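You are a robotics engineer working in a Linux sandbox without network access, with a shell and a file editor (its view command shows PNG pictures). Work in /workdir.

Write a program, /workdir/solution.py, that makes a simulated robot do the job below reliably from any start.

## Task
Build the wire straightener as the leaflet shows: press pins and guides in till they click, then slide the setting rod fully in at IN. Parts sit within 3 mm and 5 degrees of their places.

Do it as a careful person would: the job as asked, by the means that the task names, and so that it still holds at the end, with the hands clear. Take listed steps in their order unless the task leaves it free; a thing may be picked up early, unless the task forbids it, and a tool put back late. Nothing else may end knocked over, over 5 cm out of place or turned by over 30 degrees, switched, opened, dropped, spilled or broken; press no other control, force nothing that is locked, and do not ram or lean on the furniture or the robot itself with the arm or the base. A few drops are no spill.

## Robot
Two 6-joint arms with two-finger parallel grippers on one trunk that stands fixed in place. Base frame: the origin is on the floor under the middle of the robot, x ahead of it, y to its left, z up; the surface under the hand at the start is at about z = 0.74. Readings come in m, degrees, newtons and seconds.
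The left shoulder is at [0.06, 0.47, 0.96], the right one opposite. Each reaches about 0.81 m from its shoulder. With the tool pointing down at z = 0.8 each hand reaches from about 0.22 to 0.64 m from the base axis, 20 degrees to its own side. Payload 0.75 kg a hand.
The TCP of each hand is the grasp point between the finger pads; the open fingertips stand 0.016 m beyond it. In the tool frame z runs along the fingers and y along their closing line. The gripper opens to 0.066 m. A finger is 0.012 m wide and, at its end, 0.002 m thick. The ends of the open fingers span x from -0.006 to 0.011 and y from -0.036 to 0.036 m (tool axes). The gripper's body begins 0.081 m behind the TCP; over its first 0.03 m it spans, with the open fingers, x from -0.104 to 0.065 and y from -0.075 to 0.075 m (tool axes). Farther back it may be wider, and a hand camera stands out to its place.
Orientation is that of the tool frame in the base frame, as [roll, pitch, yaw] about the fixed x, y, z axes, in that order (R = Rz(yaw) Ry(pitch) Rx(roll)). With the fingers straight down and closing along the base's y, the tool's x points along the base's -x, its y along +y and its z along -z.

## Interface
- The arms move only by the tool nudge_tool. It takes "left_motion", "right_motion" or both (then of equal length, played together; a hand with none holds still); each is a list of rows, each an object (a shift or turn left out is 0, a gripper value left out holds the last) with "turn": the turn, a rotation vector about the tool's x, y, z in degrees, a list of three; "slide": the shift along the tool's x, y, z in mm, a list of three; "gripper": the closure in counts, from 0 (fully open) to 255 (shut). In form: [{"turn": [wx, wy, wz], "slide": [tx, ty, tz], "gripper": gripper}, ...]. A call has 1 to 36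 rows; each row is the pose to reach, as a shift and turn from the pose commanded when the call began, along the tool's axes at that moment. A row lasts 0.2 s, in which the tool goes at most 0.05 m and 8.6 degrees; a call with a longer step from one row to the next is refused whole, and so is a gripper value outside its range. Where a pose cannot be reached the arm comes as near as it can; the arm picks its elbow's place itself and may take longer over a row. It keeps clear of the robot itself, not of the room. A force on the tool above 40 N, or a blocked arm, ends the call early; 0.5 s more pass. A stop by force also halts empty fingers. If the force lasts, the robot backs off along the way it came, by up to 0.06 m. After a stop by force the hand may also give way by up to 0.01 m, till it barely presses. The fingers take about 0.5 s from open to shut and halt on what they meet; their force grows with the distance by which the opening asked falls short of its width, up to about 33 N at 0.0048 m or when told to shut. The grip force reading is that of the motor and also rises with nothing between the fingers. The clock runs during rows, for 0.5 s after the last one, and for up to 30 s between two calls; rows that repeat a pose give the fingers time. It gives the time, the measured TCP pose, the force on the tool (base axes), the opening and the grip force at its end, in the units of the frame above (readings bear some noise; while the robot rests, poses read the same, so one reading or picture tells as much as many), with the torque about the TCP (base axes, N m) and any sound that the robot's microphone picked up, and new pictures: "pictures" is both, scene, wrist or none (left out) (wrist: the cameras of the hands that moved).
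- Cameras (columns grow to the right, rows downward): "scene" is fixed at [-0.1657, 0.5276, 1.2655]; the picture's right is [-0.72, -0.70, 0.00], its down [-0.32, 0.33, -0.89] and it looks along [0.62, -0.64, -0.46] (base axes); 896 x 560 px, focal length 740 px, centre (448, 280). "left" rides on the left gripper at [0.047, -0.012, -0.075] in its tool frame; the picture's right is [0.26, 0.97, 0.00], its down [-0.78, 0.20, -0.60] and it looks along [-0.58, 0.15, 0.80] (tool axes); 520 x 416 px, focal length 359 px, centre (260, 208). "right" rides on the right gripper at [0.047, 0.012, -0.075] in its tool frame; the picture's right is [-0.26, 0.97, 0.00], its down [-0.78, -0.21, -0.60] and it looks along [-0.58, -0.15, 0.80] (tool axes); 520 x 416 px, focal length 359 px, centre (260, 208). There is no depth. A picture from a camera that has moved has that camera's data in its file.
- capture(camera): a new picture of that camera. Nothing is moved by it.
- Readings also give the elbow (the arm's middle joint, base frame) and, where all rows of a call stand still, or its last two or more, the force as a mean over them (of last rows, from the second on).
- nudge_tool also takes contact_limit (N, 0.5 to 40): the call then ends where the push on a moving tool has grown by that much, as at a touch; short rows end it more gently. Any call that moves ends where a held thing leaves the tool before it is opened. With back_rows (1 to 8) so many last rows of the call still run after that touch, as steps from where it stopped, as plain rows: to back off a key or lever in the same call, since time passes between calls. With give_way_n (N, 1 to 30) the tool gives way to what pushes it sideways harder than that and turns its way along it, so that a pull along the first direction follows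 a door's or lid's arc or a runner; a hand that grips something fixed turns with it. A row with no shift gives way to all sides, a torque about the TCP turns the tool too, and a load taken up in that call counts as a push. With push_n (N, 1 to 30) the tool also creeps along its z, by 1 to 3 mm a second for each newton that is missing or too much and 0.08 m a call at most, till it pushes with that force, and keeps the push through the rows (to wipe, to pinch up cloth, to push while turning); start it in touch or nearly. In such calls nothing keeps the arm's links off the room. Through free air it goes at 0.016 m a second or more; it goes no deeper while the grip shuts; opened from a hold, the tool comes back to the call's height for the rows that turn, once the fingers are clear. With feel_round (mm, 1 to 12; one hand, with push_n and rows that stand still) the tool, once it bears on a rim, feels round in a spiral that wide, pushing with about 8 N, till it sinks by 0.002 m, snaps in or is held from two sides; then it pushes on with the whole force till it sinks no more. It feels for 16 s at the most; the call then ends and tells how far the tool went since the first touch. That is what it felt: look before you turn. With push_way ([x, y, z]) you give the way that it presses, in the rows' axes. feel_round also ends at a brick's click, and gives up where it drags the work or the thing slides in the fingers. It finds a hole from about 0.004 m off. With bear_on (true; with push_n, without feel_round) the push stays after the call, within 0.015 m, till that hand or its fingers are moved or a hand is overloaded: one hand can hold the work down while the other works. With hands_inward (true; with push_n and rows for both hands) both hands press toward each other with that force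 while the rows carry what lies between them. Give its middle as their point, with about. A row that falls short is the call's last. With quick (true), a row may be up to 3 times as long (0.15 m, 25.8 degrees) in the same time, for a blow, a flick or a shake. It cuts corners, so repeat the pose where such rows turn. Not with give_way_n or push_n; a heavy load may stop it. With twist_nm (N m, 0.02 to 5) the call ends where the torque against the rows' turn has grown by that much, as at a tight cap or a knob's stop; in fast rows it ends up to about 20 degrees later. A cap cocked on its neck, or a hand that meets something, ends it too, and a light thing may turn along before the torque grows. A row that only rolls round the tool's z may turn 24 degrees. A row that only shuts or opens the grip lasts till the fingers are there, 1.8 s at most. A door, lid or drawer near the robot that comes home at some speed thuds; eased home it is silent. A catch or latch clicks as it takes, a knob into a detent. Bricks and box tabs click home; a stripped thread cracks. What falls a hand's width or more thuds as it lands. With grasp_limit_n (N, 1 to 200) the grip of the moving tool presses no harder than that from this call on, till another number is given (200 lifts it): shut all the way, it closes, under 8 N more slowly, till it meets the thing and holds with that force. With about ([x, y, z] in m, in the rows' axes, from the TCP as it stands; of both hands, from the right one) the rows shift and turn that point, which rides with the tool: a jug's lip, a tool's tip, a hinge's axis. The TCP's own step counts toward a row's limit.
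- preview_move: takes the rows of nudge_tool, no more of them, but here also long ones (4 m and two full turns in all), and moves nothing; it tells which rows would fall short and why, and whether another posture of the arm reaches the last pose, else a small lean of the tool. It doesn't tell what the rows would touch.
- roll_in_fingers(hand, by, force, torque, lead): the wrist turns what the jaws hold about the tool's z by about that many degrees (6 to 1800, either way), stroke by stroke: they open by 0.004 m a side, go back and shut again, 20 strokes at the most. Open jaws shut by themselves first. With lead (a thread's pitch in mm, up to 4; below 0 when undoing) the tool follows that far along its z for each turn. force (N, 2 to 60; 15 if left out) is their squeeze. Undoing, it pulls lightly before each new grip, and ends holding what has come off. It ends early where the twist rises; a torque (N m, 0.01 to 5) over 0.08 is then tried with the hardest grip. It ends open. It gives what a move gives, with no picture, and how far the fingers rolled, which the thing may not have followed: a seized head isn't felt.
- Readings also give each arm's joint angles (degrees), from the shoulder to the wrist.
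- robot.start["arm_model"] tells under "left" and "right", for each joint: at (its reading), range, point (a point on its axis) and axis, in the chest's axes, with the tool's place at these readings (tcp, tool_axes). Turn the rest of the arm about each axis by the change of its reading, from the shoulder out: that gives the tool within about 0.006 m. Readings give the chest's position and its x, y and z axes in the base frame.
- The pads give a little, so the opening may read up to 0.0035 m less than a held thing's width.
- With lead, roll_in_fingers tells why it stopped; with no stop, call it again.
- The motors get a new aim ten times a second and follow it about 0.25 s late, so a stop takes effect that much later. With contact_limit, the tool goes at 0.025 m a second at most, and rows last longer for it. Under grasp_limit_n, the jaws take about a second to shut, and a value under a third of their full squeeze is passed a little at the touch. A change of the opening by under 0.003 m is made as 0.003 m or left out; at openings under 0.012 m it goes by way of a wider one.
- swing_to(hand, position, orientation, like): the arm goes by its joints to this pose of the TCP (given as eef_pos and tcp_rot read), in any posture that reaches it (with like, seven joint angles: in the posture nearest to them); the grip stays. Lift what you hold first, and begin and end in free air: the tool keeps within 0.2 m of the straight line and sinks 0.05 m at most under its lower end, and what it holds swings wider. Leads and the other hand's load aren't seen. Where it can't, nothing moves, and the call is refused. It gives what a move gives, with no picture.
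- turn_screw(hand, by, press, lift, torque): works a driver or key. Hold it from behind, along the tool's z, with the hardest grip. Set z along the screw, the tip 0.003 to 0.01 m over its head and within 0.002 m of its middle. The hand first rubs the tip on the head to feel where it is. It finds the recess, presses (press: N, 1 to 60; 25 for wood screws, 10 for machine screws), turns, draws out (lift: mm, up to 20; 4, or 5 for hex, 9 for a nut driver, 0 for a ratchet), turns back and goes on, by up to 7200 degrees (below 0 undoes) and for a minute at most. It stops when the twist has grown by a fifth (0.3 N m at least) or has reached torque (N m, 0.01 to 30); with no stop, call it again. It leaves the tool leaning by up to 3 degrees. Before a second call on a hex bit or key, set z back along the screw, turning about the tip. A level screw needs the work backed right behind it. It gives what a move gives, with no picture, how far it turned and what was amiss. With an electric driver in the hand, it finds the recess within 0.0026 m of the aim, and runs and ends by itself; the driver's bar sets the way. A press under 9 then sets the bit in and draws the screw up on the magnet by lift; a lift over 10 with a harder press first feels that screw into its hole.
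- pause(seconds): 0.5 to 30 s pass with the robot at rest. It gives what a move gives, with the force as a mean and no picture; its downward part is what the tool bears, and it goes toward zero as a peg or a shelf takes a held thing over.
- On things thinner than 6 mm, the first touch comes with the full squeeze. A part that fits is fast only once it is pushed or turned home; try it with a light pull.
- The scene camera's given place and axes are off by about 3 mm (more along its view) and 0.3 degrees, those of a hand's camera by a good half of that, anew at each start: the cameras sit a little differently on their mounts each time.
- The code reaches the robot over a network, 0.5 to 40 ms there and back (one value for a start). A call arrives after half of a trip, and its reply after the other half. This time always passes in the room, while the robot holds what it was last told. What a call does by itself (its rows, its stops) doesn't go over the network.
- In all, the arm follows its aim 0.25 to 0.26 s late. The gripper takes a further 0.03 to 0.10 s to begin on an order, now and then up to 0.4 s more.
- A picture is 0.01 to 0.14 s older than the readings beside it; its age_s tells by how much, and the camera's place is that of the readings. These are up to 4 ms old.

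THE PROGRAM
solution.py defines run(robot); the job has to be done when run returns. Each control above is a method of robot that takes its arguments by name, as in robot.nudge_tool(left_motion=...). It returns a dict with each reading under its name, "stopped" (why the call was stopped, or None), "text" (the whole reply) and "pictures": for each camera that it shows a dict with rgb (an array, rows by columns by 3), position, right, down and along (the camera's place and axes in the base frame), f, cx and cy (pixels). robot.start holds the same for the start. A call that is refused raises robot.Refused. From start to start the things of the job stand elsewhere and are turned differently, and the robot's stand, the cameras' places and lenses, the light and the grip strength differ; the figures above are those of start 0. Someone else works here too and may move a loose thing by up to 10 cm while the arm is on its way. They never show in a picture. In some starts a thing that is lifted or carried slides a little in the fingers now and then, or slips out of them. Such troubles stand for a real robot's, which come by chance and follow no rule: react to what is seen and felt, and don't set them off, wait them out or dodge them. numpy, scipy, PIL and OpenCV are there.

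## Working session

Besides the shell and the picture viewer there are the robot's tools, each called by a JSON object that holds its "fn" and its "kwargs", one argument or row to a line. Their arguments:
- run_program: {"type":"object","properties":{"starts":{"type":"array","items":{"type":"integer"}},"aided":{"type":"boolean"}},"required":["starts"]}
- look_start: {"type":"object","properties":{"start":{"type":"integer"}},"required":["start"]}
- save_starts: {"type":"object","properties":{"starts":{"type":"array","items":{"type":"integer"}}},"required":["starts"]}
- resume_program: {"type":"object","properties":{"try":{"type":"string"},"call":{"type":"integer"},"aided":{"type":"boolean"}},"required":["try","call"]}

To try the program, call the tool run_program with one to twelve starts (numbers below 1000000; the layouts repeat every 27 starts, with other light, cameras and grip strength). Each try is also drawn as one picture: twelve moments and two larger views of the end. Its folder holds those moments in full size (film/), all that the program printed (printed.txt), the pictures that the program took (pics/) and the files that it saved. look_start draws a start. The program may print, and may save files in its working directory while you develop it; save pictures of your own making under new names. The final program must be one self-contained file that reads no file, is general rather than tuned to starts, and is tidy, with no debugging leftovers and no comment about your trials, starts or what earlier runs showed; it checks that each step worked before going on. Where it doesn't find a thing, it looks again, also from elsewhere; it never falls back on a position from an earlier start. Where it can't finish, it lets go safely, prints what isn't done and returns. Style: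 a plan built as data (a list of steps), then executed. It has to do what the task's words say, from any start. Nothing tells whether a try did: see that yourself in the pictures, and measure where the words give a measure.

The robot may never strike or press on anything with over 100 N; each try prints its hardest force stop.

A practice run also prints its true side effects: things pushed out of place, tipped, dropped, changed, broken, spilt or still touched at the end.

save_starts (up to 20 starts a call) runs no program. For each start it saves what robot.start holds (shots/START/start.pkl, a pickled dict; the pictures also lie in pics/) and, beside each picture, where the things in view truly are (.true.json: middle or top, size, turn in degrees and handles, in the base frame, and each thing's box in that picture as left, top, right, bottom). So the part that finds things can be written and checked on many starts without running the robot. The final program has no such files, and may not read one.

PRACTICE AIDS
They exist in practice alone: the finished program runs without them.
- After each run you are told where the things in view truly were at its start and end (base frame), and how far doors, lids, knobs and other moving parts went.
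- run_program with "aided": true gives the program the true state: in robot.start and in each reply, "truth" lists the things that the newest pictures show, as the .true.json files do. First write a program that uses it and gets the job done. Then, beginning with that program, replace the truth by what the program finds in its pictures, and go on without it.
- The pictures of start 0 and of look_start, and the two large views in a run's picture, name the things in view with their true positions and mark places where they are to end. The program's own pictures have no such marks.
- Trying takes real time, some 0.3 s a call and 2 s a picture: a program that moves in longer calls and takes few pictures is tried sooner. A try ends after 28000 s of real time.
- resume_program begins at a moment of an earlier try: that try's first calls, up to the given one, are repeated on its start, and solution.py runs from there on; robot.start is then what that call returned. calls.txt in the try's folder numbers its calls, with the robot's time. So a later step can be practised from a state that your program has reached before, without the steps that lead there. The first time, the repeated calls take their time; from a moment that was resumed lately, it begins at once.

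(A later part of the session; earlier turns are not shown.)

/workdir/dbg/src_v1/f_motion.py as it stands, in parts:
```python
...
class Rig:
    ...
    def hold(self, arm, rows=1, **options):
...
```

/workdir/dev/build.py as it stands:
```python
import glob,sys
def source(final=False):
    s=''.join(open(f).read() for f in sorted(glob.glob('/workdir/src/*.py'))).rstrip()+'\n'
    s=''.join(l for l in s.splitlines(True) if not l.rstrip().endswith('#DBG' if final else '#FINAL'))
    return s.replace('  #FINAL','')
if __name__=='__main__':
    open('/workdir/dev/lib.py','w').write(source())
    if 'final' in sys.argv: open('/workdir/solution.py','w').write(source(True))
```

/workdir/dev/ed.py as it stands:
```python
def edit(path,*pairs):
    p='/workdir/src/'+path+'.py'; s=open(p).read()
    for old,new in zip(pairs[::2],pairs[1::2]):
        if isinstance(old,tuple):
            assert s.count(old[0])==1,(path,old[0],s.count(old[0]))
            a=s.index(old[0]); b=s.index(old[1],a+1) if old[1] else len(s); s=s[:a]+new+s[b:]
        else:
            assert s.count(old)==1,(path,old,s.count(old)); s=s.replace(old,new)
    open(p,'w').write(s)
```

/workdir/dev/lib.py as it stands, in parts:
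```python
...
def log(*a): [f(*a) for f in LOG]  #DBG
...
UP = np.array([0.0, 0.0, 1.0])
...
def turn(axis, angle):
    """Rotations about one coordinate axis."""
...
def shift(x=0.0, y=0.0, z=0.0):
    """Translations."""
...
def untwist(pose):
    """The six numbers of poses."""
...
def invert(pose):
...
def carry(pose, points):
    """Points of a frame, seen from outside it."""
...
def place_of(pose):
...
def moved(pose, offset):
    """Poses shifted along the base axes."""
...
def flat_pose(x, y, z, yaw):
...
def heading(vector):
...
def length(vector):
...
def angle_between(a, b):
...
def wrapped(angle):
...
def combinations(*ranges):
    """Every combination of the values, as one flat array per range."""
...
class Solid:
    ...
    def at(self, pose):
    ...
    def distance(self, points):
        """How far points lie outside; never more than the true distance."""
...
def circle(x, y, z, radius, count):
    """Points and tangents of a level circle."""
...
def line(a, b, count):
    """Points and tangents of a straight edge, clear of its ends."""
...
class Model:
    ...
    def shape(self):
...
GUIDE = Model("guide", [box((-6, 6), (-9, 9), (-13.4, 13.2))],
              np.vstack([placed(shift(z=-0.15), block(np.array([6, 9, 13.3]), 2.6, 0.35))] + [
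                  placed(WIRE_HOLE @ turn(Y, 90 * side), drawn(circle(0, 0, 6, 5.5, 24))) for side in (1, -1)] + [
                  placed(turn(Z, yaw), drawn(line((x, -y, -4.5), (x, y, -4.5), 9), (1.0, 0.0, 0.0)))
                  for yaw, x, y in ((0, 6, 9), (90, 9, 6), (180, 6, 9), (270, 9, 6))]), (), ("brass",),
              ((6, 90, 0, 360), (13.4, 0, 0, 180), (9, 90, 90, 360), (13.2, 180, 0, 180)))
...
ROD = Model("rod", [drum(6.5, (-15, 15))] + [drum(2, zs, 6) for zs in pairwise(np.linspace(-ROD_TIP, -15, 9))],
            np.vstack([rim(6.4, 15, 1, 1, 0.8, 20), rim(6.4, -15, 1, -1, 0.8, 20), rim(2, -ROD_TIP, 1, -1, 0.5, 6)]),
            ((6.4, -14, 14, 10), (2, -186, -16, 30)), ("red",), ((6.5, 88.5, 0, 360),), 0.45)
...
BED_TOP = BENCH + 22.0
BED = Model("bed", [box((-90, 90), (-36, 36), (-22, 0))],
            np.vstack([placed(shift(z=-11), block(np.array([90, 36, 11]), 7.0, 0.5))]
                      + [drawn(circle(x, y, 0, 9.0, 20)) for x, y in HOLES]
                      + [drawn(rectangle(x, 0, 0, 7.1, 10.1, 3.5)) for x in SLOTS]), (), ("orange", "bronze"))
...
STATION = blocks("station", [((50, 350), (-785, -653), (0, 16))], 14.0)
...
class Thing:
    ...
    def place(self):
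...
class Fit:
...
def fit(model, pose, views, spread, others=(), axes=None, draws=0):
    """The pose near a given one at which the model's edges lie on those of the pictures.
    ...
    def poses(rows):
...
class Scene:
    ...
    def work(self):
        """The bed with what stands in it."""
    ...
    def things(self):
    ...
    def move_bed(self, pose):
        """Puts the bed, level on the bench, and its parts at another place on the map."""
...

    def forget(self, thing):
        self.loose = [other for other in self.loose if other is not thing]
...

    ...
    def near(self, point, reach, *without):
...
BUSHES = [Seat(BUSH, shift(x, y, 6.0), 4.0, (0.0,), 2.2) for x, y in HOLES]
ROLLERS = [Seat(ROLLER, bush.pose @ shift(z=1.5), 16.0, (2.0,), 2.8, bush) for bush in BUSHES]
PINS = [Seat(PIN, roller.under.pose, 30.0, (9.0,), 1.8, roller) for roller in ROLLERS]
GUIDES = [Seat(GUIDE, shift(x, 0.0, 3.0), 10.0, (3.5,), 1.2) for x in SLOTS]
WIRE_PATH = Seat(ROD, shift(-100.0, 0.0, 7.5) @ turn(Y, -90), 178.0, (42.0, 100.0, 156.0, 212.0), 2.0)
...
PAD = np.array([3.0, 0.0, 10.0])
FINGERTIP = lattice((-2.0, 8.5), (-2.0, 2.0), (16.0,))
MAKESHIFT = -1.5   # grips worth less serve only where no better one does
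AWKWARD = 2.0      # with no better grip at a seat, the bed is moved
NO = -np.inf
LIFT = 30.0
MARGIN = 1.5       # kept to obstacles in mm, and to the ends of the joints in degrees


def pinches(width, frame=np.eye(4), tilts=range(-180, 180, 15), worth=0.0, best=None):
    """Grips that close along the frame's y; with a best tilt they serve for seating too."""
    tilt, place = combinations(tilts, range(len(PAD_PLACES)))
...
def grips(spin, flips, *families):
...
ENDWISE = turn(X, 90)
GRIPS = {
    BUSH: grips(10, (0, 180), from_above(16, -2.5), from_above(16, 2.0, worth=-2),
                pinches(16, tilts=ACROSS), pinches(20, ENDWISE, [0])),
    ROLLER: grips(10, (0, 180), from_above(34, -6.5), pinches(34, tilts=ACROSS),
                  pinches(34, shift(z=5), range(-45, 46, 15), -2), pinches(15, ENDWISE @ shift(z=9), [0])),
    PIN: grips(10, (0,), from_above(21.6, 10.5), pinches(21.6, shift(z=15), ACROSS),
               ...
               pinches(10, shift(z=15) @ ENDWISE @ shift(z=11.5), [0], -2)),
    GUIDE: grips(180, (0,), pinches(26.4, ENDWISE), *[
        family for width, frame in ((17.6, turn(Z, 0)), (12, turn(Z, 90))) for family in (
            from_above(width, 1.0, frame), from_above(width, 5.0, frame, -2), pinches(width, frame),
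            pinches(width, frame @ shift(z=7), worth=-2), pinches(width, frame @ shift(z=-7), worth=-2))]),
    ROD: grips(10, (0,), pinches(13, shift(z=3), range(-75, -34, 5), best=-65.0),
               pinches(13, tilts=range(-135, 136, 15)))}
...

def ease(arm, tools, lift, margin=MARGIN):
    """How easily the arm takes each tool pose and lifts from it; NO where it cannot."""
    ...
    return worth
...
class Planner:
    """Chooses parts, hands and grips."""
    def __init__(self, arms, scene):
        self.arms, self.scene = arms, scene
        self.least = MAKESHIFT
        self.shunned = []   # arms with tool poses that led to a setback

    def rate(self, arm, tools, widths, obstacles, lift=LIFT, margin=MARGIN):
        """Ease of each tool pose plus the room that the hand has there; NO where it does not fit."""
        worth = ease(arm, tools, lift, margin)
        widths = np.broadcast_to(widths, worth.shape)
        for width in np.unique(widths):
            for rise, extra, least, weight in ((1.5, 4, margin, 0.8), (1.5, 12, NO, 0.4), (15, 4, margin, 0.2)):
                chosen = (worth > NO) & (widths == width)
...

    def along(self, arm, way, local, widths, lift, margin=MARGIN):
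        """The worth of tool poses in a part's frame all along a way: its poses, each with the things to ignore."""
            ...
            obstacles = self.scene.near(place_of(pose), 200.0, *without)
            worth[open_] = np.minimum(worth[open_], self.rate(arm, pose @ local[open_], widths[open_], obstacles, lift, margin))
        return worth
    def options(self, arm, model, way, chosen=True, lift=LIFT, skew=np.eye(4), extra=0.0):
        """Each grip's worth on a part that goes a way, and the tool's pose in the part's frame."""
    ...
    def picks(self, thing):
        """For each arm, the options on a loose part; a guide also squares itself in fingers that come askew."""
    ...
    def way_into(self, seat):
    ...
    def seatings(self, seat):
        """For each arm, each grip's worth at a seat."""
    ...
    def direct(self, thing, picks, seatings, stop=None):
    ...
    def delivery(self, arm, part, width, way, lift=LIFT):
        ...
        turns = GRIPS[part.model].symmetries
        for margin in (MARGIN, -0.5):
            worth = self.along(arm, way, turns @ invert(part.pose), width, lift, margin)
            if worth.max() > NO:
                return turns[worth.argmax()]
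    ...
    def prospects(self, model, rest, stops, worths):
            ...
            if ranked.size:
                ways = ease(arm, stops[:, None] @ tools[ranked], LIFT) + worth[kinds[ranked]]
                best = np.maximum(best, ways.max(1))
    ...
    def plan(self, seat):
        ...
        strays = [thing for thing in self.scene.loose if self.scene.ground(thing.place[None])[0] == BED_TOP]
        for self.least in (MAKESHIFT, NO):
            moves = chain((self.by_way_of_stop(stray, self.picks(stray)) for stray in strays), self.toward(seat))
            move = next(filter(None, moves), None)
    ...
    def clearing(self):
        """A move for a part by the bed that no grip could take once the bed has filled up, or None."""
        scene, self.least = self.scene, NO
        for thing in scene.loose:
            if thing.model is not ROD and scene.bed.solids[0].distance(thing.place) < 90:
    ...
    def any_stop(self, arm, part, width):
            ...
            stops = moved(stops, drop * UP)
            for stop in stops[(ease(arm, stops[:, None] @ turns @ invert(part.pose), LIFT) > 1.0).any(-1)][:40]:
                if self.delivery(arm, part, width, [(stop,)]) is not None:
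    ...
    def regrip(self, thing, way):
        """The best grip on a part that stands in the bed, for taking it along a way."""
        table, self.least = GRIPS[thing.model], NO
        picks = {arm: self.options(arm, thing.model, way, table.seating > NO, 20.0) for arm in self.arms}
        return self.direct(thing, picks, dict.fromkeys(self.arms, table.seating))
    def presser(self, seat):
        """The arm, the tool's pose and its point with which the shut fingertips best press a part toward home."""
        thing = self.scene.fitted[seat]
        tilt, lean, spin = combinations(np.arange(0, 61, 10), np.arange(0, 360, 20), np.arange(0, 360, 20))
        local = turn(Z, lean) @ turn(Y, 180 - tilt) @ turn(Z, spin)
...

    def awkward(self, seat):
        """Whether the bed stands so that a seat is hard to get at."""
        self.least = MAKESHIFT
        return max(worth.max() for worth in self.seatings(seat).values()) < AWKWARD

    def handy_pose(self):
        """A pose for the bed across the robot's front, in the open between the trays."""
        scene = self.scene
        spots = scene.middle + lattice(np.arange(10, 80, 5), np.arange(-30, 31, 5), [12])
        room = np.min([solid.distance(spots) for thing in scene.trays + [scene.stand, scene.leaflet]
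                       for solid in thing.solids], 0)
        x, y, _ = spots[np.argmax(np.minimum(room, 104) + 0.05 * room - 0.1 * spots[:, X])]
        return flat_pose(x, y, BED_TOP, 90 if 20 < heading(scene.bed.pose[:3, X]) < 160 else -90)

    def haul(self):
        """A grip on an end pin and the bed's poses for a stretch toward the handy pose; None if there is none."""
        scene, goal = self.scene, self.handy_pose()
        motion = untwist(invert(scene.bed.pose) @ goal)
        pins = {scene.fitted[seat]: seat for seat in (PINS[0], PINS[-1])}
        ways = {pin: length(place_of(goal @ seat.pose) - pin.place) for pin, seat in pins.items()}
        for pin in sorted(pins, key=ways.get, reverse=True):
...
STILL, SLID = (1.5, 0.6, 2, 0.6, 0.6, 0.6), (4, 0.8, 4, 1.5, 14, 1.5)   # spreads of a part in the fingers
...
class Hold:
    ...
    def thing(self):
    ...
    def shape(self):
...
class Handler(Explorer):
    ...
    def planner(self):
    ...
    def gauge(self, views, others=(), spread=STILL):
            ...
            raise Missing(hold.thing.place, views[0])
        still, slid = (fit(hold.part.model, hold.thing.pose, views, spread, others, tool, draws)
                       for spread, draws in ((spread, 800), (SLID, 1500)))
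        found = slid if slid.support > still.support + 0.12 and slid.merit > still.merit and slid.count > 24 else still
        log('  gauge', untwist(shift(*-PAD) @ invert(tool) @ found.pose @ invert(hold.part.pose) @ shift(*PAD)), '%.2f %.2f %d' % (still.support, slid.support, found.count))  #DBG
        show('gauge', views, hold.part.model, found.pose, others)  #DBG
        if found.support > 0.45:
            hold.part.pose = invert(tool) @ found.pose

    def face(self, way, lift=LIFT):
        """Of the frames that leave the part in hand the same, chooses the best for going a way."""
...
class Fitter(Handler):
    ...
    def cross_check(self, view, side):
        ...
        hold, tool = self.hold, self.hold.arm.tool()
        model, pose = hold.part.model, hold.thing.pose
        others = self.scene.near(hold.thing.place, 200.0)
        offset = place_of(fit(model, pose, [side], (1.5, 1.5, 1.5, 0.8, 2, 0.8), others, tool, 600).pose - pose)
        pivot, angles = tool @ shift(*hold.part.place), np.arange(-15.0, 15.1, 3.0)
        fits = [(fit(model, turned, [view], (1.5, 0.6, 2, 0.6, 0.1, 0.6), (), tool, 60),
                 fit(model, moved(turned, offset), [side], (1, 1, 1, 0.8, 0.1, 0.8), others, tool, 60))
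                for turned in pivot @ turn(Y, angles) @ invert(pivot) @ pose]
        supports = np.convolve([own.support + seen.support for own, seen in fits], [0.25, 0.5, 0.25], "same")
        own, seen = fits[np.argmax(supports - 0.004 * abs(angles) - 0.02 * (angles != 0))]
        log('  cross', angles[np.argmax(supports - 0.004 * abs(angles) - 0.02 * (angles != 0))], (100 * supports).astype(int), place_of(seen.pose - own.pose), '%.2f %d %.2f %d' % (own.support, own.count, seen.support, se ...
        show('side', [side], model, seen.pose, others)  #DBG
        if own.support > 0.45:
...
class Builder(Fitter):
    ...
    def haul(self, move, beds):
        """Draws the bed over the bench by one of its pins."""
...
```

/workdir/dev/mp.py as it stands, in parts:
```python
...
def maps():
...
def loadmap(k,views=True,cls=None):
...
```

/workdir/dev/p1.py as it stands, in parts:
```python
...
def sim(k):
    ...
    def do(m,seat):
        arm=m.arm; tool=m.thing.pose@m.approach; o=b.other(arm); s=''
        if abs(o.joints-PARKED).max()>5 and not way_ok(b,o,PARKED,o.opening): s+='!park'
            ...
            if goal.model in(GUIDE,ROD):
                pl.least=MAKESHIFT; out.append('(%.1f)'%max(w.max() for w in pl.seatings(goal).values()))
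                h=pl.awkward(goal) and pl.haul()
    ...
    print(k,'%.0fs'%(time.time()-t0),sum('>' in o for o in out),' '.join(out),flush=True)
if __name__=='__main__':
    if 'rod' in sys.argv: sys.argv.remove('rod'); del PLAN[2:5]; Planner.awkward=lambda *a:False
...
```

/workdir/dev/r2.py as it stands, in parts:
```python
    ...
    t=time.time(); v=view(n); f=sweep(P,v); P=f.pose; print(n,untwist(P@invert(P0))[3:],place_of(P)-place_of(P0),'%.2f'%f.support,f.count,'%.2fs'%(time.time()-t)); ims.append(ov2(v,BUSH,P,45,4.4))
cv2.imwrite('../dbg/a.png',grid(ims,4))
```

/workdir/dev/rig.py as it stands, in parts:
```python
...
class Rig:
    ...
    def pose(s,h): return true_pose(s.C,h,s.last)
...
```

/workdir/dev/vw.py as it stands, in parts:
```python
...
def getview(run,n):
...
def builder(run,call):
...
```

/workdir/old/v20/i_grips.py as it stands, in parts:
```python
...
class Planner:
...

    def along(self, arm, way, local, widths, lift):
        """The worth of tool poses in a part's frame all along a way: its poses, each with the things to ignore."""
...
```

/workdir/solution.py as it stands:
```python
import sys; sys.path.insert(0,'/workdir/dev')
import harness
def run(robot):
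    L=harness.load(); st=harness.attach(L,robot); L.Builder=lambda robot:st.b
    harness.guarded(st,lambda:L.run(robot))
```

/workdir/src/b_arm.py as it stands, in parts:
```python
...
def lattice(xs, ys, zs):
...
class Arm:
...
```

View /workdir/dbg/a.png

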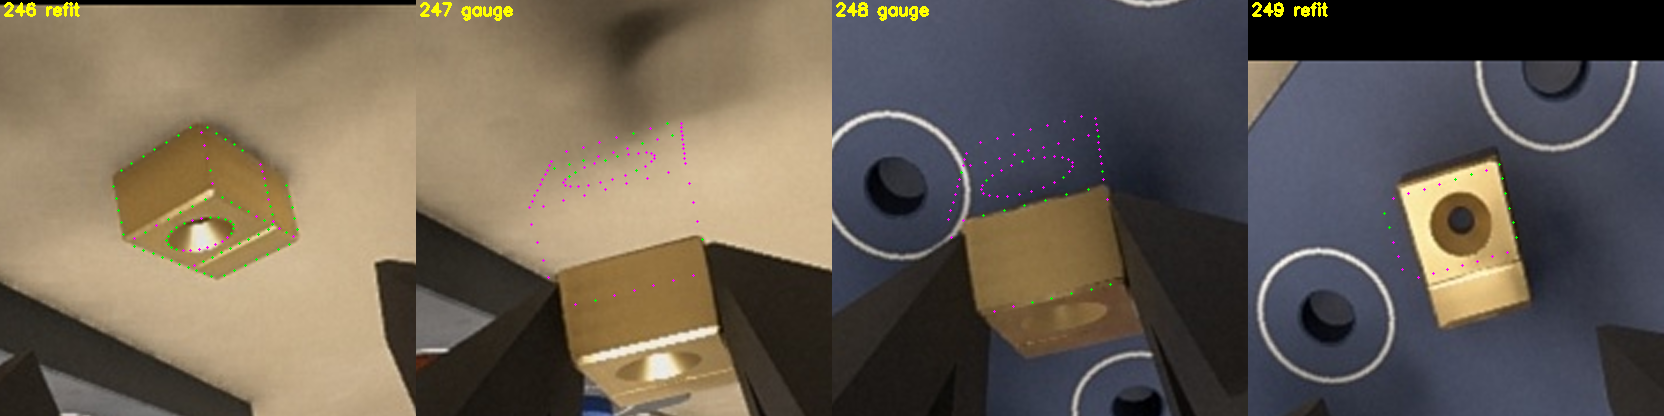

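```bash
cd /workdir/dev; export OMP_NUM_THREADS=1 OPENBLAS_NUM_THREADS=1; cat > top.py <<'EOF'
from mp import *
import sys
def draw(sc,extra=()):
    im=np.full((560,900,3),235,np.uint8); px=lambda p:np.stack([450-p[...,1],760-p[...,0]],-1).astype(np.int32)
    for t in sorted(sc.things()+list(extra),key=lambda t:t.model is not STATION):
        for s in t.solids:
            col={'tray':(170,120,80),'stand':(200,60,60),'bed':(40,120,230),'guide':(0,190,220),'rod':(0,0,220),'station':(200,215,225),'leaflet':(255,255,255)}.get(t.model.name,(90,90,90))
            h=cv2.convexHull(px(s.corners)); cv2.fillConvexPoly(im,h,col); cv2.polylines(im,[h],True,(0,0,0),1)
    cv2.circle(im,tuple(px(carry(sc.bed.pose,np.array([[-85.,0,0]])))[0].tolist()),5,(0,255,0),-1)
    P=carry(sc.bed.pose,np.array([[-85.,0,0],[-330,0,0]])); cv2.line(im,*[tuple(p.tolist()) for p in px(P)],(0,160,0),1)
    for x in range(300,800,100): cv2.putText(im,str(x),(2,760-x),0,.4,(0,0,0),1)
    return im
if __name__=='__main__':
    ims=[]
    for k in map(int,sys.argv[1:]):
        b,_=loadmap(k,False,Builder); im=draw(b.scene); cv2.putText(im,str(k),(850,30),0,.8,(0,0,0),2); ims.append(im); print(k,b.planner.handy_pose()[:3,3],b.scene.middle,[a.shoulder for a in b.arms])
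    ims+=[ims[0]*0]*(len(ims)%2); cv2.imwrite('../dbg/a.png',np.vstack([np.hstack(ims[i:i+2]) for i in range(0,len(ims),2)]))
EOF
python top.py 3 4 8 0; cat > /tmp/t2.py <<'EOF'
import sys; sys.path.insert(0,'/workdir/dev')
from vw import *
for run,n,call in(('021_start4',247,760),('021_start4',248,760)):
    b=builder(run,call); v=getview(run,n); arm=b.arms[v.d['hand']=='right']; P=v.d['pose']; tool=arm.tool(v.d['joints']); t0=time.time()
    for a in range(-80,81,20):
        f=fit(GUIDE,tool@shift(*PAD)@turn(Y,a)@shift(*-PAD)@invert(tool)@P,[v],SLID,(),tool,400)
        print(n,a,'%.2f %d %.1f'%(f.support,f.count,f.merit),untwist(shift(*-PAD)@invert(tool)@f.pose@invert(P)@tool@shift(*PAD)))
    print(time.time()-t0, untwist(shift(*-PAD)@invert(tool)@P))
EOF
python /tmp/t2.py
```

```text
3 [539.33  60.01 762.  ] [484.33  45.01 740.  ] [array([ 60. , 469.9, 960. ]), array([  60. , -470.1,  960. ])]
4 [523.36 -74.6  762.  ] [483.36 -59.6  740.  ] [array([ 60., 470., 960.]), array([  60., -470.,  960.])]
8 [476.47 -23.14 762.  ] [431.47  -8.14 740.  ] [array([ 60. , 470. , 960.2]), array([  60. , -470. ,  960.2])]
0 [535.33   9.73 762.  ] [485.33  -5.27 740.  ] [array([ 59.9, 470. , 960.2]), array([  59.9, -470. ,  960.2])]
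247 -80 0.57 59 2.0 [ -3.12  -0.14  -3.96  -0.36 -48.07  -0.01]
247 -60 0.71 58 3.1 [ -3.28   0.2   -6.7    0.57 -40.07   0.04]
247 -40 0.99 14 2.6 [ -6.43  -0.    -2.37  -0.03 -28.5   -0.08]
247 -20 0.99 14 2.6 [-8.15  0.03  0.16  0.02 -5.41 -0.14]
247 0 0.22 76 -0.7 [-6.76  0.06  0.35  0.11 10.72 -0.2 ]
247 20 0.23 76 -0.6 [-5.71  0.09 -1.44  0.03 13.2  -0.45]
247 40 0.18 89 -1.1 [  7.67   0.07 -14.64   0.48   6.25  -1.81]
247 60 0.35 62 0.4 [-10.25   0.48  -4.73  -0.06  68.48   0.08]
247 80 0.39 62 0.7 [-9.36  0.95 -1.62  0.93 76.13 -0.76]
0.6081662178039551 [  8.74   0.11  15.33   0.42 174.4    0.17]
248 -80 0.64 60 2.6 [ -0.49   0.01   1.09   0.   -45.84  -0.18]
248 -60 0.72 58 3.2 [  0.36   0.29  -1.41  -0.25 -43.91  -0.39]
248 -40 0.52 14 0.8 [ -6.58   0.01  -1.12   0.07 -31.74  -0.26]
248 -20 0.38 72 0.7 [ -1.61   0.01   2.62   0.14 -11.48  -0.67]
248 0 0.27 76 -0.3 [ 0.89  0.28 -1.71  0.66  0.41 -0.3 ]
248 20 0.38 64 0.6 [-8.14  0.26  0.12  0.34 25.13 -0.07]
248 40 0.44 63 1.1 [-11.56   0.26   0.12   0.13  34.23  -0.62]
248 60 0.27 74 -0.3 [-6.    0.56  3.    0.61 86.73  0.28]
248 80 0.32 62 0.2 [-4.31  0.85 -8.21  0.83 74.28 -0.28]
0.5525195598602295 [  3.34  -0.    12.64  -0.25 177.81  -0.12]
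```

View /workdir/dbg/a.png

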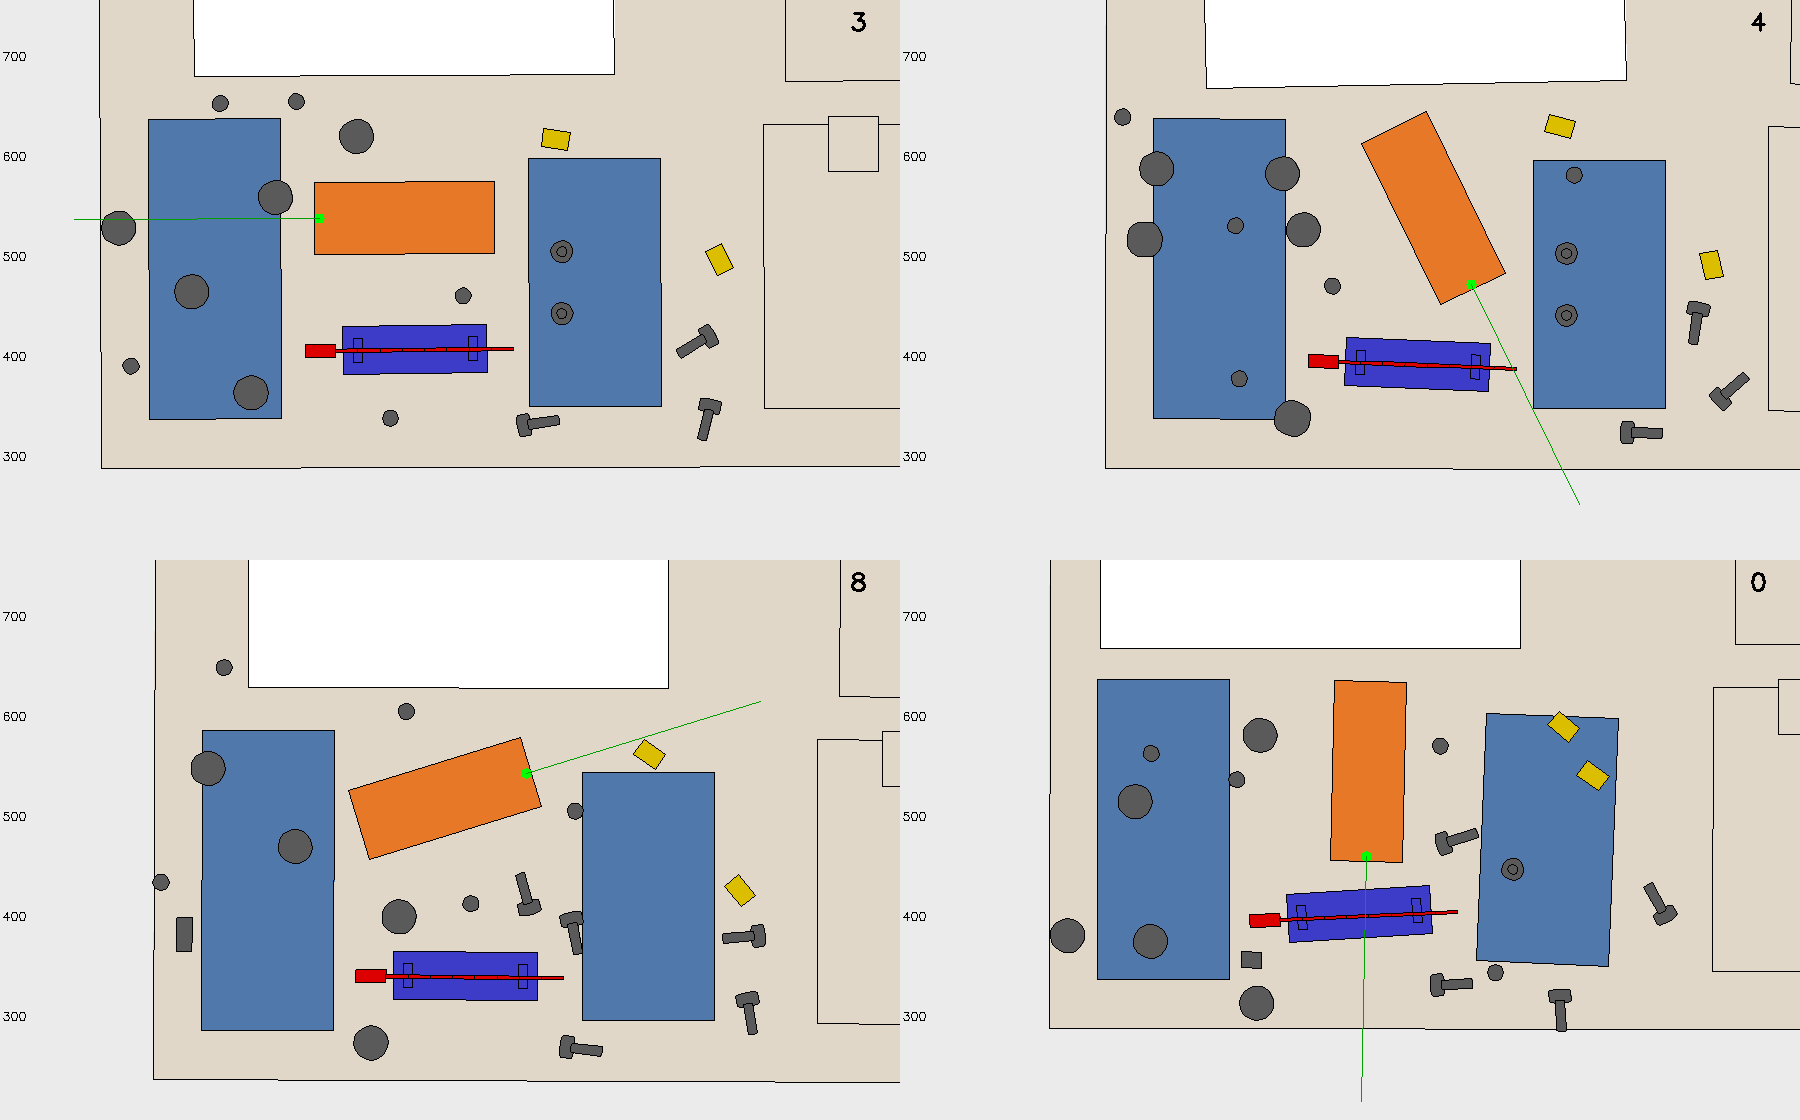

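```bash
cd /workdir/dev; export OMP_NUM_THREADS=1 OPENBLAS_NUM_THREADS=1; cat > /tmp/t3.py <<'EOF'
import sys; sys.path.insert(0,'/workdir/dev')
from mp import *
for k in (4,8):
    b,_=loadmap(k,False,Builder); sc=b.scene; pl=b.planner; sc.loose=[t for t in sc.loose if t.model is ROD]
    sc.fitted={s:Thing(s.model,sc.bed.pose@s.pose) for s in BUSHES+ROLLERS+PINS+GUIDES}
    H=pl.handy_pose(); print(k,H[:3,3])
    for dy in (0,20):
      for yaw in (50,60,70,80,90,100):
        sc.move_bed(moved(H@turn(Z,yaw-90),[0,dy,0])); way=pl.way_into(WIRE_PATH); arm=b.arms[1]
        bl=ROD.shape.gaps(way[0][0]@shift(z=np.arange(0,220,8)),sc.solids(*sc.work())).min()
        T=GRIPS[ROD]; S=pl.seatings(WIRE_PATH); t0=time.time()
        per=[pl.options(arm,ROD,[w],T.seating>NO,20.)[0].max() for w in way]
        d=pl.direct(sc.loose[0],pl.picks(sc.loose[0]),S)
        print(dy,yaw,'block %.1f'%bl,np.array(per),'%.1f %.1f'%tuple(w.max() for w in S.values()),'direct %.1f'%d.worth)
EOF
python /tmp/t3.py
```

```text
4 [523.36 -74.6  762.  ]
0 50 block 7.0 [9.85 9.3  9.16 9.  ] -inf 8.6 direct -inf
0 60 block 7.0 [9.71 9.6  9.25 9.19] -inf 8.8 direct -inf
0 70 block -8.5 [9.92 9.53 9.45 9.37] -inf -inf direct -inf
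0 80 block -16.0 [9.75 9.62 9.48 9.5 ] -inf -inf direct -inf
0 90 block -16.0 [9.63 9.55 9.56 9.61] -inf -inf direct -inf
0 100 block -16.0 [9.6  9.61 9.63 9.66] -inf -inf direct -inf
20 50 block 7.0 [9.88 9.33 9.19 9.02] -inf 8.5 direct -inf
20 60 block 7.0 [9.79 9.64 9.26 9.19] -inf 8.8 direct -inf
20 70 block 7.0 [9.98 9.56 9.47 9.38] -inf 9.0 direct -inf
20 80 block -4.2 [9.79 9.67 9.53 9.48] -inf -inf direct -inf
20 90 block -8.7 [9.66 9.57 9.55 9.59] -inf -inf direct -inf
20 100 block -4.1 [9.6  9.6  9.62 9.65] -inf -inf direct -inf
8 [476.47 -23.14 762.  ]
0 50 block 7.0 [9.98 9.35 8.84 8.66] -inf 7.6 direct -inf
0 60 block 7.0 [9.8  9.59 9.21 9.09] -inf 8.7 direct -inf
0 70 block -8.7 [9.9  9.58 9.46 9.34] -inf -inf direct -inf
0 80 block -16.0 [9.87 9.54 9.47 9.42] -inf -inf direct -inf
0 90 block -16.0 [9.71 9.59 9.51 9.54] -inf -inf direct -inf
0 100 block -16.0 [9.62 9.57 9.59 9.64] -inf -inf direct -inf
20 50 block 7.0 [10.    9.39  8.92  8.66] -inf 7.6 direct -inf
20 60 block 7.0 [9.83 9.76 9.23 9.11] -inf 8.7 direct -inf
20 70 block 7.0 [9.87 9.62 9.5  9.37] -inf 9.0 direct -inf
20 80 block -4.2 [9.91 9.63 9.49 9.42] -inf -inf direct -inf
20 90 block -8.6 [9.74 9.63 9.52 9.53] -inf -inf direct -inf
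20 100 block -3.9 [9.67 9.58 9.59 9.62] -inf -inf direct -inf
```

```bash
cd /workdir/dev; export OMP_NUM_THREADS=1 OPENBLAS_NUM_THREADS=1; cat > /tmp/t3.py <<'EOF'
import sys; sys.path.insert(0,'/workdir/dev')
from mp import *
tl=list(range(-135,136,15))
GRIPS[ROD]=grips(10,(0,),pinches(13,shift(z=3),tl,best=0.0)); T=GRIPS[ROD]; T.seating[:]=T.worth
for k in (4,8):
    b,_=loadmap(k,False,Builder); sc=b.scene; pl=b.planner; sc.loose=[t for t in sc.loose if t.model is ROD]
    sc.fitted={s:Thing(s.model,sc.bed.pose@s.pose) for s in BUSHES+ROLLERS+PINS+GUIDES}
    H=pl.handy_pose(); print(k,H[:3,3]); np.set_printoptions(precision=0,linewidth=200); print('      ',np.array(tl,float))
    P=pl.picks(sc.loose[0])
    for a in b.arms: print('pick',a.hand[0],P[a][0][::5])
    for yaw in (45,60,120,135):
        sc.move_bed(H@turn(Z,yaw-90)); S=pl.seatings(WIRE_PATH)
        for a in b.arms: print(yaw,a.hand[0],S[a][::5])
EOF
python /tmp/t3.py
```

```text
4 [523.36 -74.6  762.  ]
       [-135. -120. -105.  -90.  -75.  -60.  -45.  -30.  -15.    0.   15.   30.   45.   60.   75.   90.  105.  120.  135.]
pick l [-inf -inf   9.  10.  10.   9.   9.   7. -inf -inf -inf -inf   8.   9.  10.  10.   9. -inf -inf]
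pick r [-inf   9.  10.   9. -inf -inf -inf -inf -inf -inf -inf -inf -inf -inf -inf   9.  10.   9.   8.]
45 l [-inf -inf -inf -inf -inf -inf -inf -inf -inf -inf -inf -inf -inf -inf -inf -inf -inf -inf -inf]
45 r [-inf   9.  10.  10.   8.   4. -inf -inf -inf -inf -inf -inf -inf   5.   8.   9.   8. -inf -inf]
60 l [-inf -inf -inf -inf -inf -inf -inf -inf -inf -inf -inf -inf -inf -inf -inf -inf -inf -inf -inf]
60 r [-inf   9.  10.  10.   9.   8.   7. -inf -inf -inf -inf -inf -inf   8.   9.  10.  10.   9. -inf]
120 l [-inf -inf -inf -inf -inf -inf -inf -inf -inf -inf -inf -inf -inf -inf -inf -inf -inf -inf -inf]
120 r [-inf   9.   9.  10. -inf -inf -inf -inf -inf -inf -inf -inf -inf -inf -inf -inf   8.   9. -inf]
135 l [-inf -inf -inf -inf -inf -inf -inf -inf -inf -inf -inf -inf -inf -inf -inf -inf -inf -inf -inf]
135 r [-inf -inf -inf -inf -inf -inf -inf -inf -inf -inf -inf -inf -inf -inf -inf -inf -inf -inf -inf]
8 [476. -23. 762.]
       [-135. -120. -105.  -90.  -75.  -60.  -45.  -30.  -15.    0.   15.   30.   45.   60.   75.   90.  105.  120.  135.]
pick l [-inf   9.  10.  10.  10.   9.   8.   7. -inf -inf -inf -inf   8.   9.  10.  10.  10.   9. -inf]
pick r [-inf  10.  10.   8. -inf -inf -inf -inf -inf -inf -inf -inf -inf -inf -inf   8.  10.  10.   8.]
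45 l [-inf -inf -inf -inf -inf -inf -inf -inf -inf -inf -inf -inf -inf -inf -inf -inf -inf -inf -inf]
45 r [-inf   9.  10.  10.   7. -inf -inf -inf -inf -inf -inf -inf -inf -inf -inf   9.   7. -inf -inf]
60 l [-inf -inf -inf -inf -inf -inf -inf -inf -inf -inf -inf -inf -inf -inf -inf -inf -inf -inf -inf]
60 r [-inf   9.  10.  10.   9.   8. -inf -inf -inf -inf -inf -inf -inf   8.   9.  10.  10.   8. -inf]
120 l [-inf -inf -inf -inf -inf -inf -inf -inf -inf -inf -inf -inf -inf -inf -inf -inf -inf -inf -inf]
120 r [-inf   9.  10.  10. -inf -inf -inf -inf -inf -inf -inf -inf -inf -inf -inf -inf   8.   9. -inf]
135 l [-inf -inf -inf -inf -inf -inf -inf -inf -inf -inf -inf -inf -inf -inf -inf -inf -inf -inf -inf]
135 r [-inf -inf -inf -inf -inf -inf -inf -inf -inf -inf -inf -inf -inf -inf -inf -inf -inf -inf -inf]
```

```bash
cd /workdir/dev; export OMP_NUM_THREADS=1 OPENBLAS_NUM_THREADS=1; cat > /tmp/t3.py <<'EOF'
import sys; sys.path.insert(0,'/workdir/dev')
from mp import *
b,_=loadmap(3,False,Builder); sc=b.scene; pl=b.planner; sc.loose=[t for t in sc.loose if t.model is GUIDE and t.place[0]>600]
sc.fitted={s:Thing(s.model,sc.bed.pose@s.pose) for s in BUSHES+ROLLERS+PINS}
g=sc.loose[0]; print(g.pose, sc.trays[1].solids[0].distance(g.place[None]),maps()[3]); pl.least=NO
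P=pl.picks(g); T=GRIPS[GUIDE]
for a in b.arms:
    w,l=P[a]; print(a.hand,(w>NO).sum(),w.max())
    tools=(g.pose@T.symmetries@T.poses[:,None]).reshape(-1,4,4); W=np.repeat(T.widths,2); e=ease(a,tools,LIFT); ob=sc.near(g.place,200.,g)
    R=[]
    for k in np.flatnonzero(e>NO):
        gs=[a.gaps(moved(tools[k],1.5*UP)[None],W[k]+4,[o])[0] for o in ob]; R.append((min(gs),W[k],e[k],angle_between(tools[k,:3,2],-UP),ob[np.argmin(gs)].centre,untwist(invert(tools[k])@g.pose)[:3]))
    for r in sorted(R,key=lambda r:-r[0])[:8]: print('  gap %.1f w %.1f ease %.1f tilt %.0f'%r[:4],r[4],r[5])
EOF
python /tmp/t3.py
```

```text
[[   0.     -0.99    0.14  620.27]
 [   0.01    0.14    0.99 -105.42]
 [  -1.     -0.      0.01  745.88]
 [   0.      0.      0.      1.  ]] [18.91] /workdir/runs/012_start30/map.pkl
left 0 -inf
right 0 -inf
  gap -0.4 w 26.4 ease 1.0 tilt 45 [ 477.52 -145.12  748.  ] [ 6.5 -0.  12. ]
  gap -0.4 w 26.4 ease 1.0 tilt 45 [ 477.52 -145.12  748.  ] [ 6.5 -0.  12. ]
  gap -1.8 w 26.4 ease 1.1 tilt 45 [ 477.52 -145.12  748.  ] [ 3.   0.  13.5]
  gap -1.8 w 26.4 ease 1.1 tilt 45 [ 477.52 -145.12  748.  ] [ 3.   0.  13.5]
  gap -2.8 w 26.4 ease 1.0 tilt 45 [ 477.52 -145.12  748.  ] [ 3.  0. 12.]
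  gap -2.8 w 26.4 ease 1.0 tilt 45 [ 477.52 -145.12  748.  ] [ 3. -0. 12.]
  gap -3.1 w 26.4 ease 0.9 tilt 45 [ 477.52 -145.12  748.  ] [ 3.  0. 10.]
  gap -3.1 w 26.4 ease 0.9 tilt 45 [ 477.52 -145.12  748.  ] [ 3.  0. 10.]
```

```bash
cd /workdir/dev; export OMP_NUM_THREADS=1 OPENBLAS_NUM_THREADS=1; cat > /tmp/e2.py <<'EOF'
import sys; sys.path.insert(0,'/workdir/dev')
from ed import edit
edit('i_grips',
'range(-75, -34, 5), best=-65.0','range(-105, -34, 5), best=-65.0',
'''    GUIDE: grips(180, (0,), pinches(26.4, ENDWISE), *[
''','''    GUIDE: grips(180, (0,), pinches(26.4, ENDWISE), pinches(26.4, shift(y=4) @ ENDWISE, range(-175, 180, 10), -2), *[
''',
'MARGIN = 1.5       # kept to obstacles in mm, and to the ends of the joints in degrees\n','',
'def ease(arm, tools, lift, margin=MARGIN):','def ease(arm, tools, lift, margin):',
'''MAKESHIFT = -1.5   # grips worth less serve only where no better one does
AWKWARD = 2.0      # with no better grip at a seat, the bed is moved
NO = -np.inf
LIFT = 30.0
''','''NO = -np.inf
LIFT = 30.0
AWKWARD = 2.0   # with no better grip at a seat, the bed is moved

# Levels of care: the least worth of a grip, and the margin to obstacles (mm) and to the joints' ends (degrees).
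CHOOSY, MAKESHIFT, TIGHT = (-1.5, 1.5), (NO, 1.5), (NO, -0.5)
''',
'        self.least = MAKESHIFT\n        self.shunned','        self.least, self.margin = CHOOSY\n        self.shunned',
'obstacles, lift=LIFT, margin=MARGIN):','obstacles, lift):',
'worth = ease(arm, tools, lift, margin)','worth = ease(arm, tools, lift, self.margin)',
'((1.5, 4, margin, 0.8), (1.5, 12, NO, 0.4), (15, 4, margin, 0.2))','((1.5, 4, self.margin, 0.8), (1.5, 12, NO, 0.4), (15, 4, self.margin, 0.2))',
'def along(self, arm, way, local, widths, lift, margin=MARGIN):','def along(self, arm, way, local, widths, lift):',
'obstacles, lift, margin))','obstacles, lift))',
'''        for margin in (MARGIN, -0.5):
            worth = self.along(arm, way, turns @ invert(part.pose), width, lift, margin)
''','''        for self.least, self.margin in (MAKESHIFT, TIGHT):
            worth = self.along(arm, way, turns @ invert(part.pose), width, lift)
''',
'tools[ranked], LIFT)','tools[ranked], LIFT, self.margin)',
'        for self.least in (MAKESHIFT, NO):\n','        for self.least, self.margin in (CHOOSY, MAKESHIFT, TIGHT):\n',
'        scene, self.least = self.scene, NO\n','        scene, (self.least, self.margin) = self.scene, MAKESHIFT\n',
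'invert(part.pose), LIFT) > 1.0)','invert(part.pose), LIFT, 4.0) > NO)',
'        table, self.least = GRIPS[thing.model], NO\n','        table, (self.least, self.margin) = GRIPS[thing.model], MAKESHIFT\n',
'        thing = self.scene.fitted[seat]\n        tilt, lean','        thing, (self.least, self.margin) = self.scene.fitted[seat], MAKESHIFT\n        tilt, lean',
('    def awkward(self, seat):','    def haul('),'''    def awkward(self, seat):
        """Whether the bed stands so that a seat is hard to get at."""
        self.least, self.margin = CHOOSY
        return max(worth.max() for worth in self.seatings(seat).values()) < AWKWARD

    def handy_pose(self):
        """The nearest pose for the bed, in the open between the trays, at which no empty seat is awkward."""
        scene = self.scene
        spots = scene.middle + lattice(np.arange(10, 80, 5), np.arange(-30, 31, 5), [12])
        room = np.min([solid.distance(spots) for thing in scene.trays + [scene.stand, scene.leaflet]
                       for solid in thing.solids], 0)
        x, y, _ = spots[np.argmax(np.minimum(room, 104) + 0.05 * room - 0.1 * spots[:, X])]
        now = heading(scene.bed.pose[:3, X])
        for yaw in sorted((-90, -75, -105, 55, 70, 120), key=lambda yaw: abs(wrapped(yaw - now)) + 30 * (yaw > 0)):
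            trial = Planner(self.arms, scene.imagined(flat_pose(x, y, BED_TOP, yaw)))
            if not any(trial.awkward(seat) for seat in GUIDES + [WIRE_PATH] if seat not in scene.fitted):
                return trial.scene.bed.pose
        return flat_pose(x, y, BED_TOP, -90)

''')
edit('h_find','''    def forget(self, thing):''','''    def imagined(self, bed):
        """The scene as it would be with the bed at another pose and no part left lying about."""
        scene = copy(self)
        scene.loose, scene.bed = [], copy(self.bed)
        scene.fitted = {seat: copy(thing) for seat, thing in self.fitted.items()}
        scene.move_bed(bed)
        return scene

    def forget(self, thing):''')
edit('m_work',
('        still, slid = (fit(','        log(\'  gauge\''),'''        model, pose = hold.part.model, hold.thing.pose
        found = still = fit(model, pose, views, spread, others, tool, 800)
        pad = tool @ shift(*PAD)
        for angles, draws in (([0.0], 1500), ([-75.0, -50.0, -25.0, 25.0, 50.0, 75.0], 500)):
            for turned in pad @ turn(Y, angles) @ invert(pad) @ pose:
                slid = fit(model, turned, views, SLID, others, tool, draws)
                if slid.count > 24 and slid.support > still.support + 0.12 and slid.merit > found.merit:
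                    found = slid
            if found.support > 0.45 or still.count < 24:
                break
''',
"'%.2f %.2f %d' % (still.support, slid.support, found.count)","'%.2f %.2f %d' % (still.support, found.support, found.count)",
'''        if found.support > 0.45:
            hold.part.pose = invert(tool) @ found.pose

    def face''','''        if found.support > (0.45 if found is still else 0.55):
            hold.part.pose = invert(tool) @ found.pose

    def face''')
EOF
python /tmp/e2.py; sed -i 's/pl.least=MAKESHIFT/pl.least,pl.margin=CHOOSY/; s/.\*.\*(pl.least==NO)/"*"*(pl.least==NO)+"T"*(pl.margin<0)/' p1.py; python build.py;  (timeout 550 python p1.py 0 1 3 > /tmp/pa.txt 2>&1 &  timeout 550 python p1.py 4 8 5 10 > /tmp/pb.txt 2>&1; wait); cat /tmp/pa.txt /tmp/pb.txt
```

```text
0 45s 4 bL*45/15 bR*35/18 bR*35/15 bR*32/11 bL*30/13 rL*46/12 rR*34/14 rL*35/14 rL*39/9 rL*30/14 pR*34/16pr40 pR*35/18pr30 pL*39/17pl30 pL*39/15pr20 pR*26/13pl20 (-inf) Hl-51 (5.7) gR>*1/13 (5.7) gR>*45/16 (5.7) gR*35/15pr30 (9.6) gR>*45/13 (9.6) gR*50/13pl10 (9.2) roL*15/19<32>pl53
1 36s 3 bR*35/18 bL*40/16 bL*46/15 bL*40/17 bL*45/11 rR*34/14 rL*46/12 rL>*20/17 rR*20/15 rL*41/14 rL*40/7 pR*35/18pr30 pR*44/18pr30 pR*20/19pr20 pR*29/16pr20 pR*30/11pr0 (-inf) Hr-128 (5.4) gR>*2/19 (5.4) gL*40/15pl40 (9.6) gR*20/16pr0 (-inf) Hr-105 (9.1) roL*23/19<81>pl53
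3 49s 3 bR*35/17 bL*31/18 bL*20/19 bL*35/17 bL*25/17 rL*41/14 rL*29/15 rL*20/16 rL*29/14 rL*30/12 pR*35/18pr30 pR*29/16pl30 pL*45/15pl20 pR*30/18pl20 pR*31/15pl10 (6.7) gR>*1/18 (6.7) gR*40/12pr20 (9.1) gR>*45/9 (9.1) gL*30/11pl10 (9.3) roL*14/19<37>pl60
4 42s 5 bR*35/18 bR*25/19 bR*25/19 bL>*25/22 bR*20/19 bL*44/15 rR*11/17 rR*41/11 rL*21/14 rL>*30/18 rR*15/16 rL*44/12 pR*35/18pr30 pR*20/19pr20 pR*35/17pr20 pR*44/16pr10 pR*30/14pr0 (-inf) Hr-36 (5.5) gR>*45/14 (5.5) gR*50/14pr20 (8.7) gR>*0/16 (8.7) gL*45/10pr10 (-inf) Hr-75 (9.3) roL*18/19<82>pl60
8 48s 4 bL*40/18 bL*25/19 bL*40/16 bL*35/16 bR*35/13 rL*51/16 rL*24/15 rR*19/15 rR*24/14 rL*10/16 pR*39/17pr30 pR*39/17pl20 pR*29/15pr20 pR*30/15pr20 pL>*39/16 pL*59/18pl10 (-inf) Hl117 (7.2) gR>*0/17 (7.2) gR*50/10pr10 (9.6) gR>*1/11 (9.6) gL*40/9pl0 (9.0) roR*18/18<0>pr61
5 43s 5 bR*36/18 bR*26/19 bR*9/19 bR*45/14 bR*55/10[0.85 0.44 290] rR*30/14 rR*19/15 rR*9/16 rR*40/12 rL>*25/17 rR*10/15 pR*35/18pr30 pR*19/19pr20 pR*10/20pr10 pR*21/13pr20 pR>*30/17 pR*49/18pr10 (-inf) Hr-105 (5.6) gR>*29/16 (5.6) gR*20/15pr20 (10.0) gR>*15/16 (10.0) gR*45/11pr0 (7.7) roL*18/18<55>pl54
10 31s 6 bL*41/17 bL*39/17 bL*30/19 bR*40/17 bL*34/18 rL*41/14 rL*40/12 rL*30/15 rL*45/11 rL*30/13 pR>*40/20 pL*34/16pl40 pR*25/14pl40 pR>*40/19 pL*34/16pl20 pR*40/17pr40 pR>*15/20 pL*44/17pl30 (5.6) gR>*4/19 (5.6) gL*35/15pl30 (7.7) gR>*29/12 (7.7) gR*50/11pr30 (-inf) Hl-109 (8.9) roL*5/19<110>pl53
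```

```bash
cd /workdir/dev; export OMP_NUM_THREADS=1 OPENBLAS_NUM_THREADS=1; cat > /tmp/e3.py <<'EOF'
import sys; sys.path.insert(0,'/workdir/dev')
from ed import edit
edit('i_grips',
('    def handy_pose(self):','    def haul('),'''    def handy_pose(self):
        """The nearest pose for the bed, in the open between the trays, at which no empty seat is awkward."""
        scene, ends = self.scene, np.array([place_of(seat.pose) for seat in GUIDES])
        fixed = [solid for thing in scene.trays + [scene.stand, scene.leaflet] for solid in thing.solids]
        spots = scene.middle + lattice(np.arange(10, 80, 5), np.arange(-30, 31, 5), [12])
        room = np.min([solid.distance(spots) for solid in fixed], 0)
        x, y, _ = spots[np.argmax(np.minimum(room, 104) + 0.05 * room - 0.1 * spots[:, X])]
        nearer, yaw = combinations((0, 20), (-90, -75, -105, 55, 70, 120))
        poses = flat_pose(x - nearer, y, BED_TOP, yaw)
        ways = length(carry(poses, ends) - carry(scene.bed.pose, ends)).max(-1) + 20.0 * (yaw > 0)
        for k in np.argsort(ways):
            trial = Planner(self.arms, scene.imagined(poses[k]))
            if BED.shape.gaps(poses[k:k + 1], fixed)[0] > 12.0 and not any(
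                    trial.awkward(seat) for seat in GUIDES + [WIRE_PATH] if seat not in scene.fitted):
                return poses[k]
        return poses[0]

''')
EOF
python /tmp/e3.py; sed -i 's/"\*"\*(pl.least==NO)+"T"\*(pl.margin<0)/star/; s/arm=m.arm; tool=m.thing.pose@m.approach; o=/star="*"*(pl.least==NO)+"T"*(pl.margin<0); arm=m.arm; tool=m.thing.pose@m.approach; o=/' p1.py; python build.py;  (timeout 550 python p1.py 0 1 3 > /tmp/pa.txt 2>&1 &  timeout 550 python p1.py 4 8 5 10 > /tmp/pb.txt 2>&1; wait); cat /tmp/pa.txt /tmp/pb.txt | sed -E 's/^([0-9]+ [0-9]+s).*(p[LR][0-9\/]+p[lr][0-9]+ \()/\1 \2/'; free -m; cat ../solution.py
```

```text
0 46s pR26/13pl20 (-inf) Hl-57 (5.6) gR>45/12 (5.6) gR50/11pr20 (9.6) gR>45/14 (9.6) gR40/14pl0 (9.2) roL15/19<33>pl53
1 43s pR30/11pr0 (-inf) Hr-128 (5.4) gR>2/19 (5.4) gL40/15pl40 (9.6) gR20/16pr0 (-inf) Hr-105 (9.1) roL23/19<81>pl53
3 53s pR31/15pl10 (6.7) gR>1/18 (6.7) gR40/12pr20 (9.1) gR>*45/9 (9.1) gL30/11pl10 (9.3) roL14/19<37>pl60
4 43s pR30/14pr0 (-inf) Hr-36 (5.5) gR>45/14 (5.5) gR50/14pr20 (8.7) gR>0/16 (8.7) gL45/10pr10 (-inf) Hr-75 (9.3) roL18/19<82>pl60
8 63s pL59/18pl10 (-inf) Hl117 (7.2) gR>*0/17 (7.2) gR50/10pr10 (9.6) gR>*1/11 (9.6) gL40/9pl0 (9.0) roR18/18<0>pr61
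5 47s pR49/18pr10 (-inf) Hr-93 (5.2) gR>29/15 (5.2) gR20/15pr20 (10.0) gR>15/16 (10.0) gR30/11pr0 (8.7) roL22/18<86>pl53
10 30s pL44/17pl30 (5.6) gR>4/19 (5.6) gL35/15pl30 (7.7) gR>*29/12 (7.7) gR50/11pr30 (-inf) Hl-109 (8.9) roL5/19<110>pl53
               total        used        free      shared  buff/cache   available
Mem:            3984         331        3414          13         482        3652
Swap:              0           0           0
import sys; sys.path.insert(0,'/workdir/dev')
import harness
def run(robot):
    L=harness.load(); st=harness.attach(L,robot); L.Builder=lambda robot:st.b
    harness.guarded(st,lambda:L.run(robot))
```

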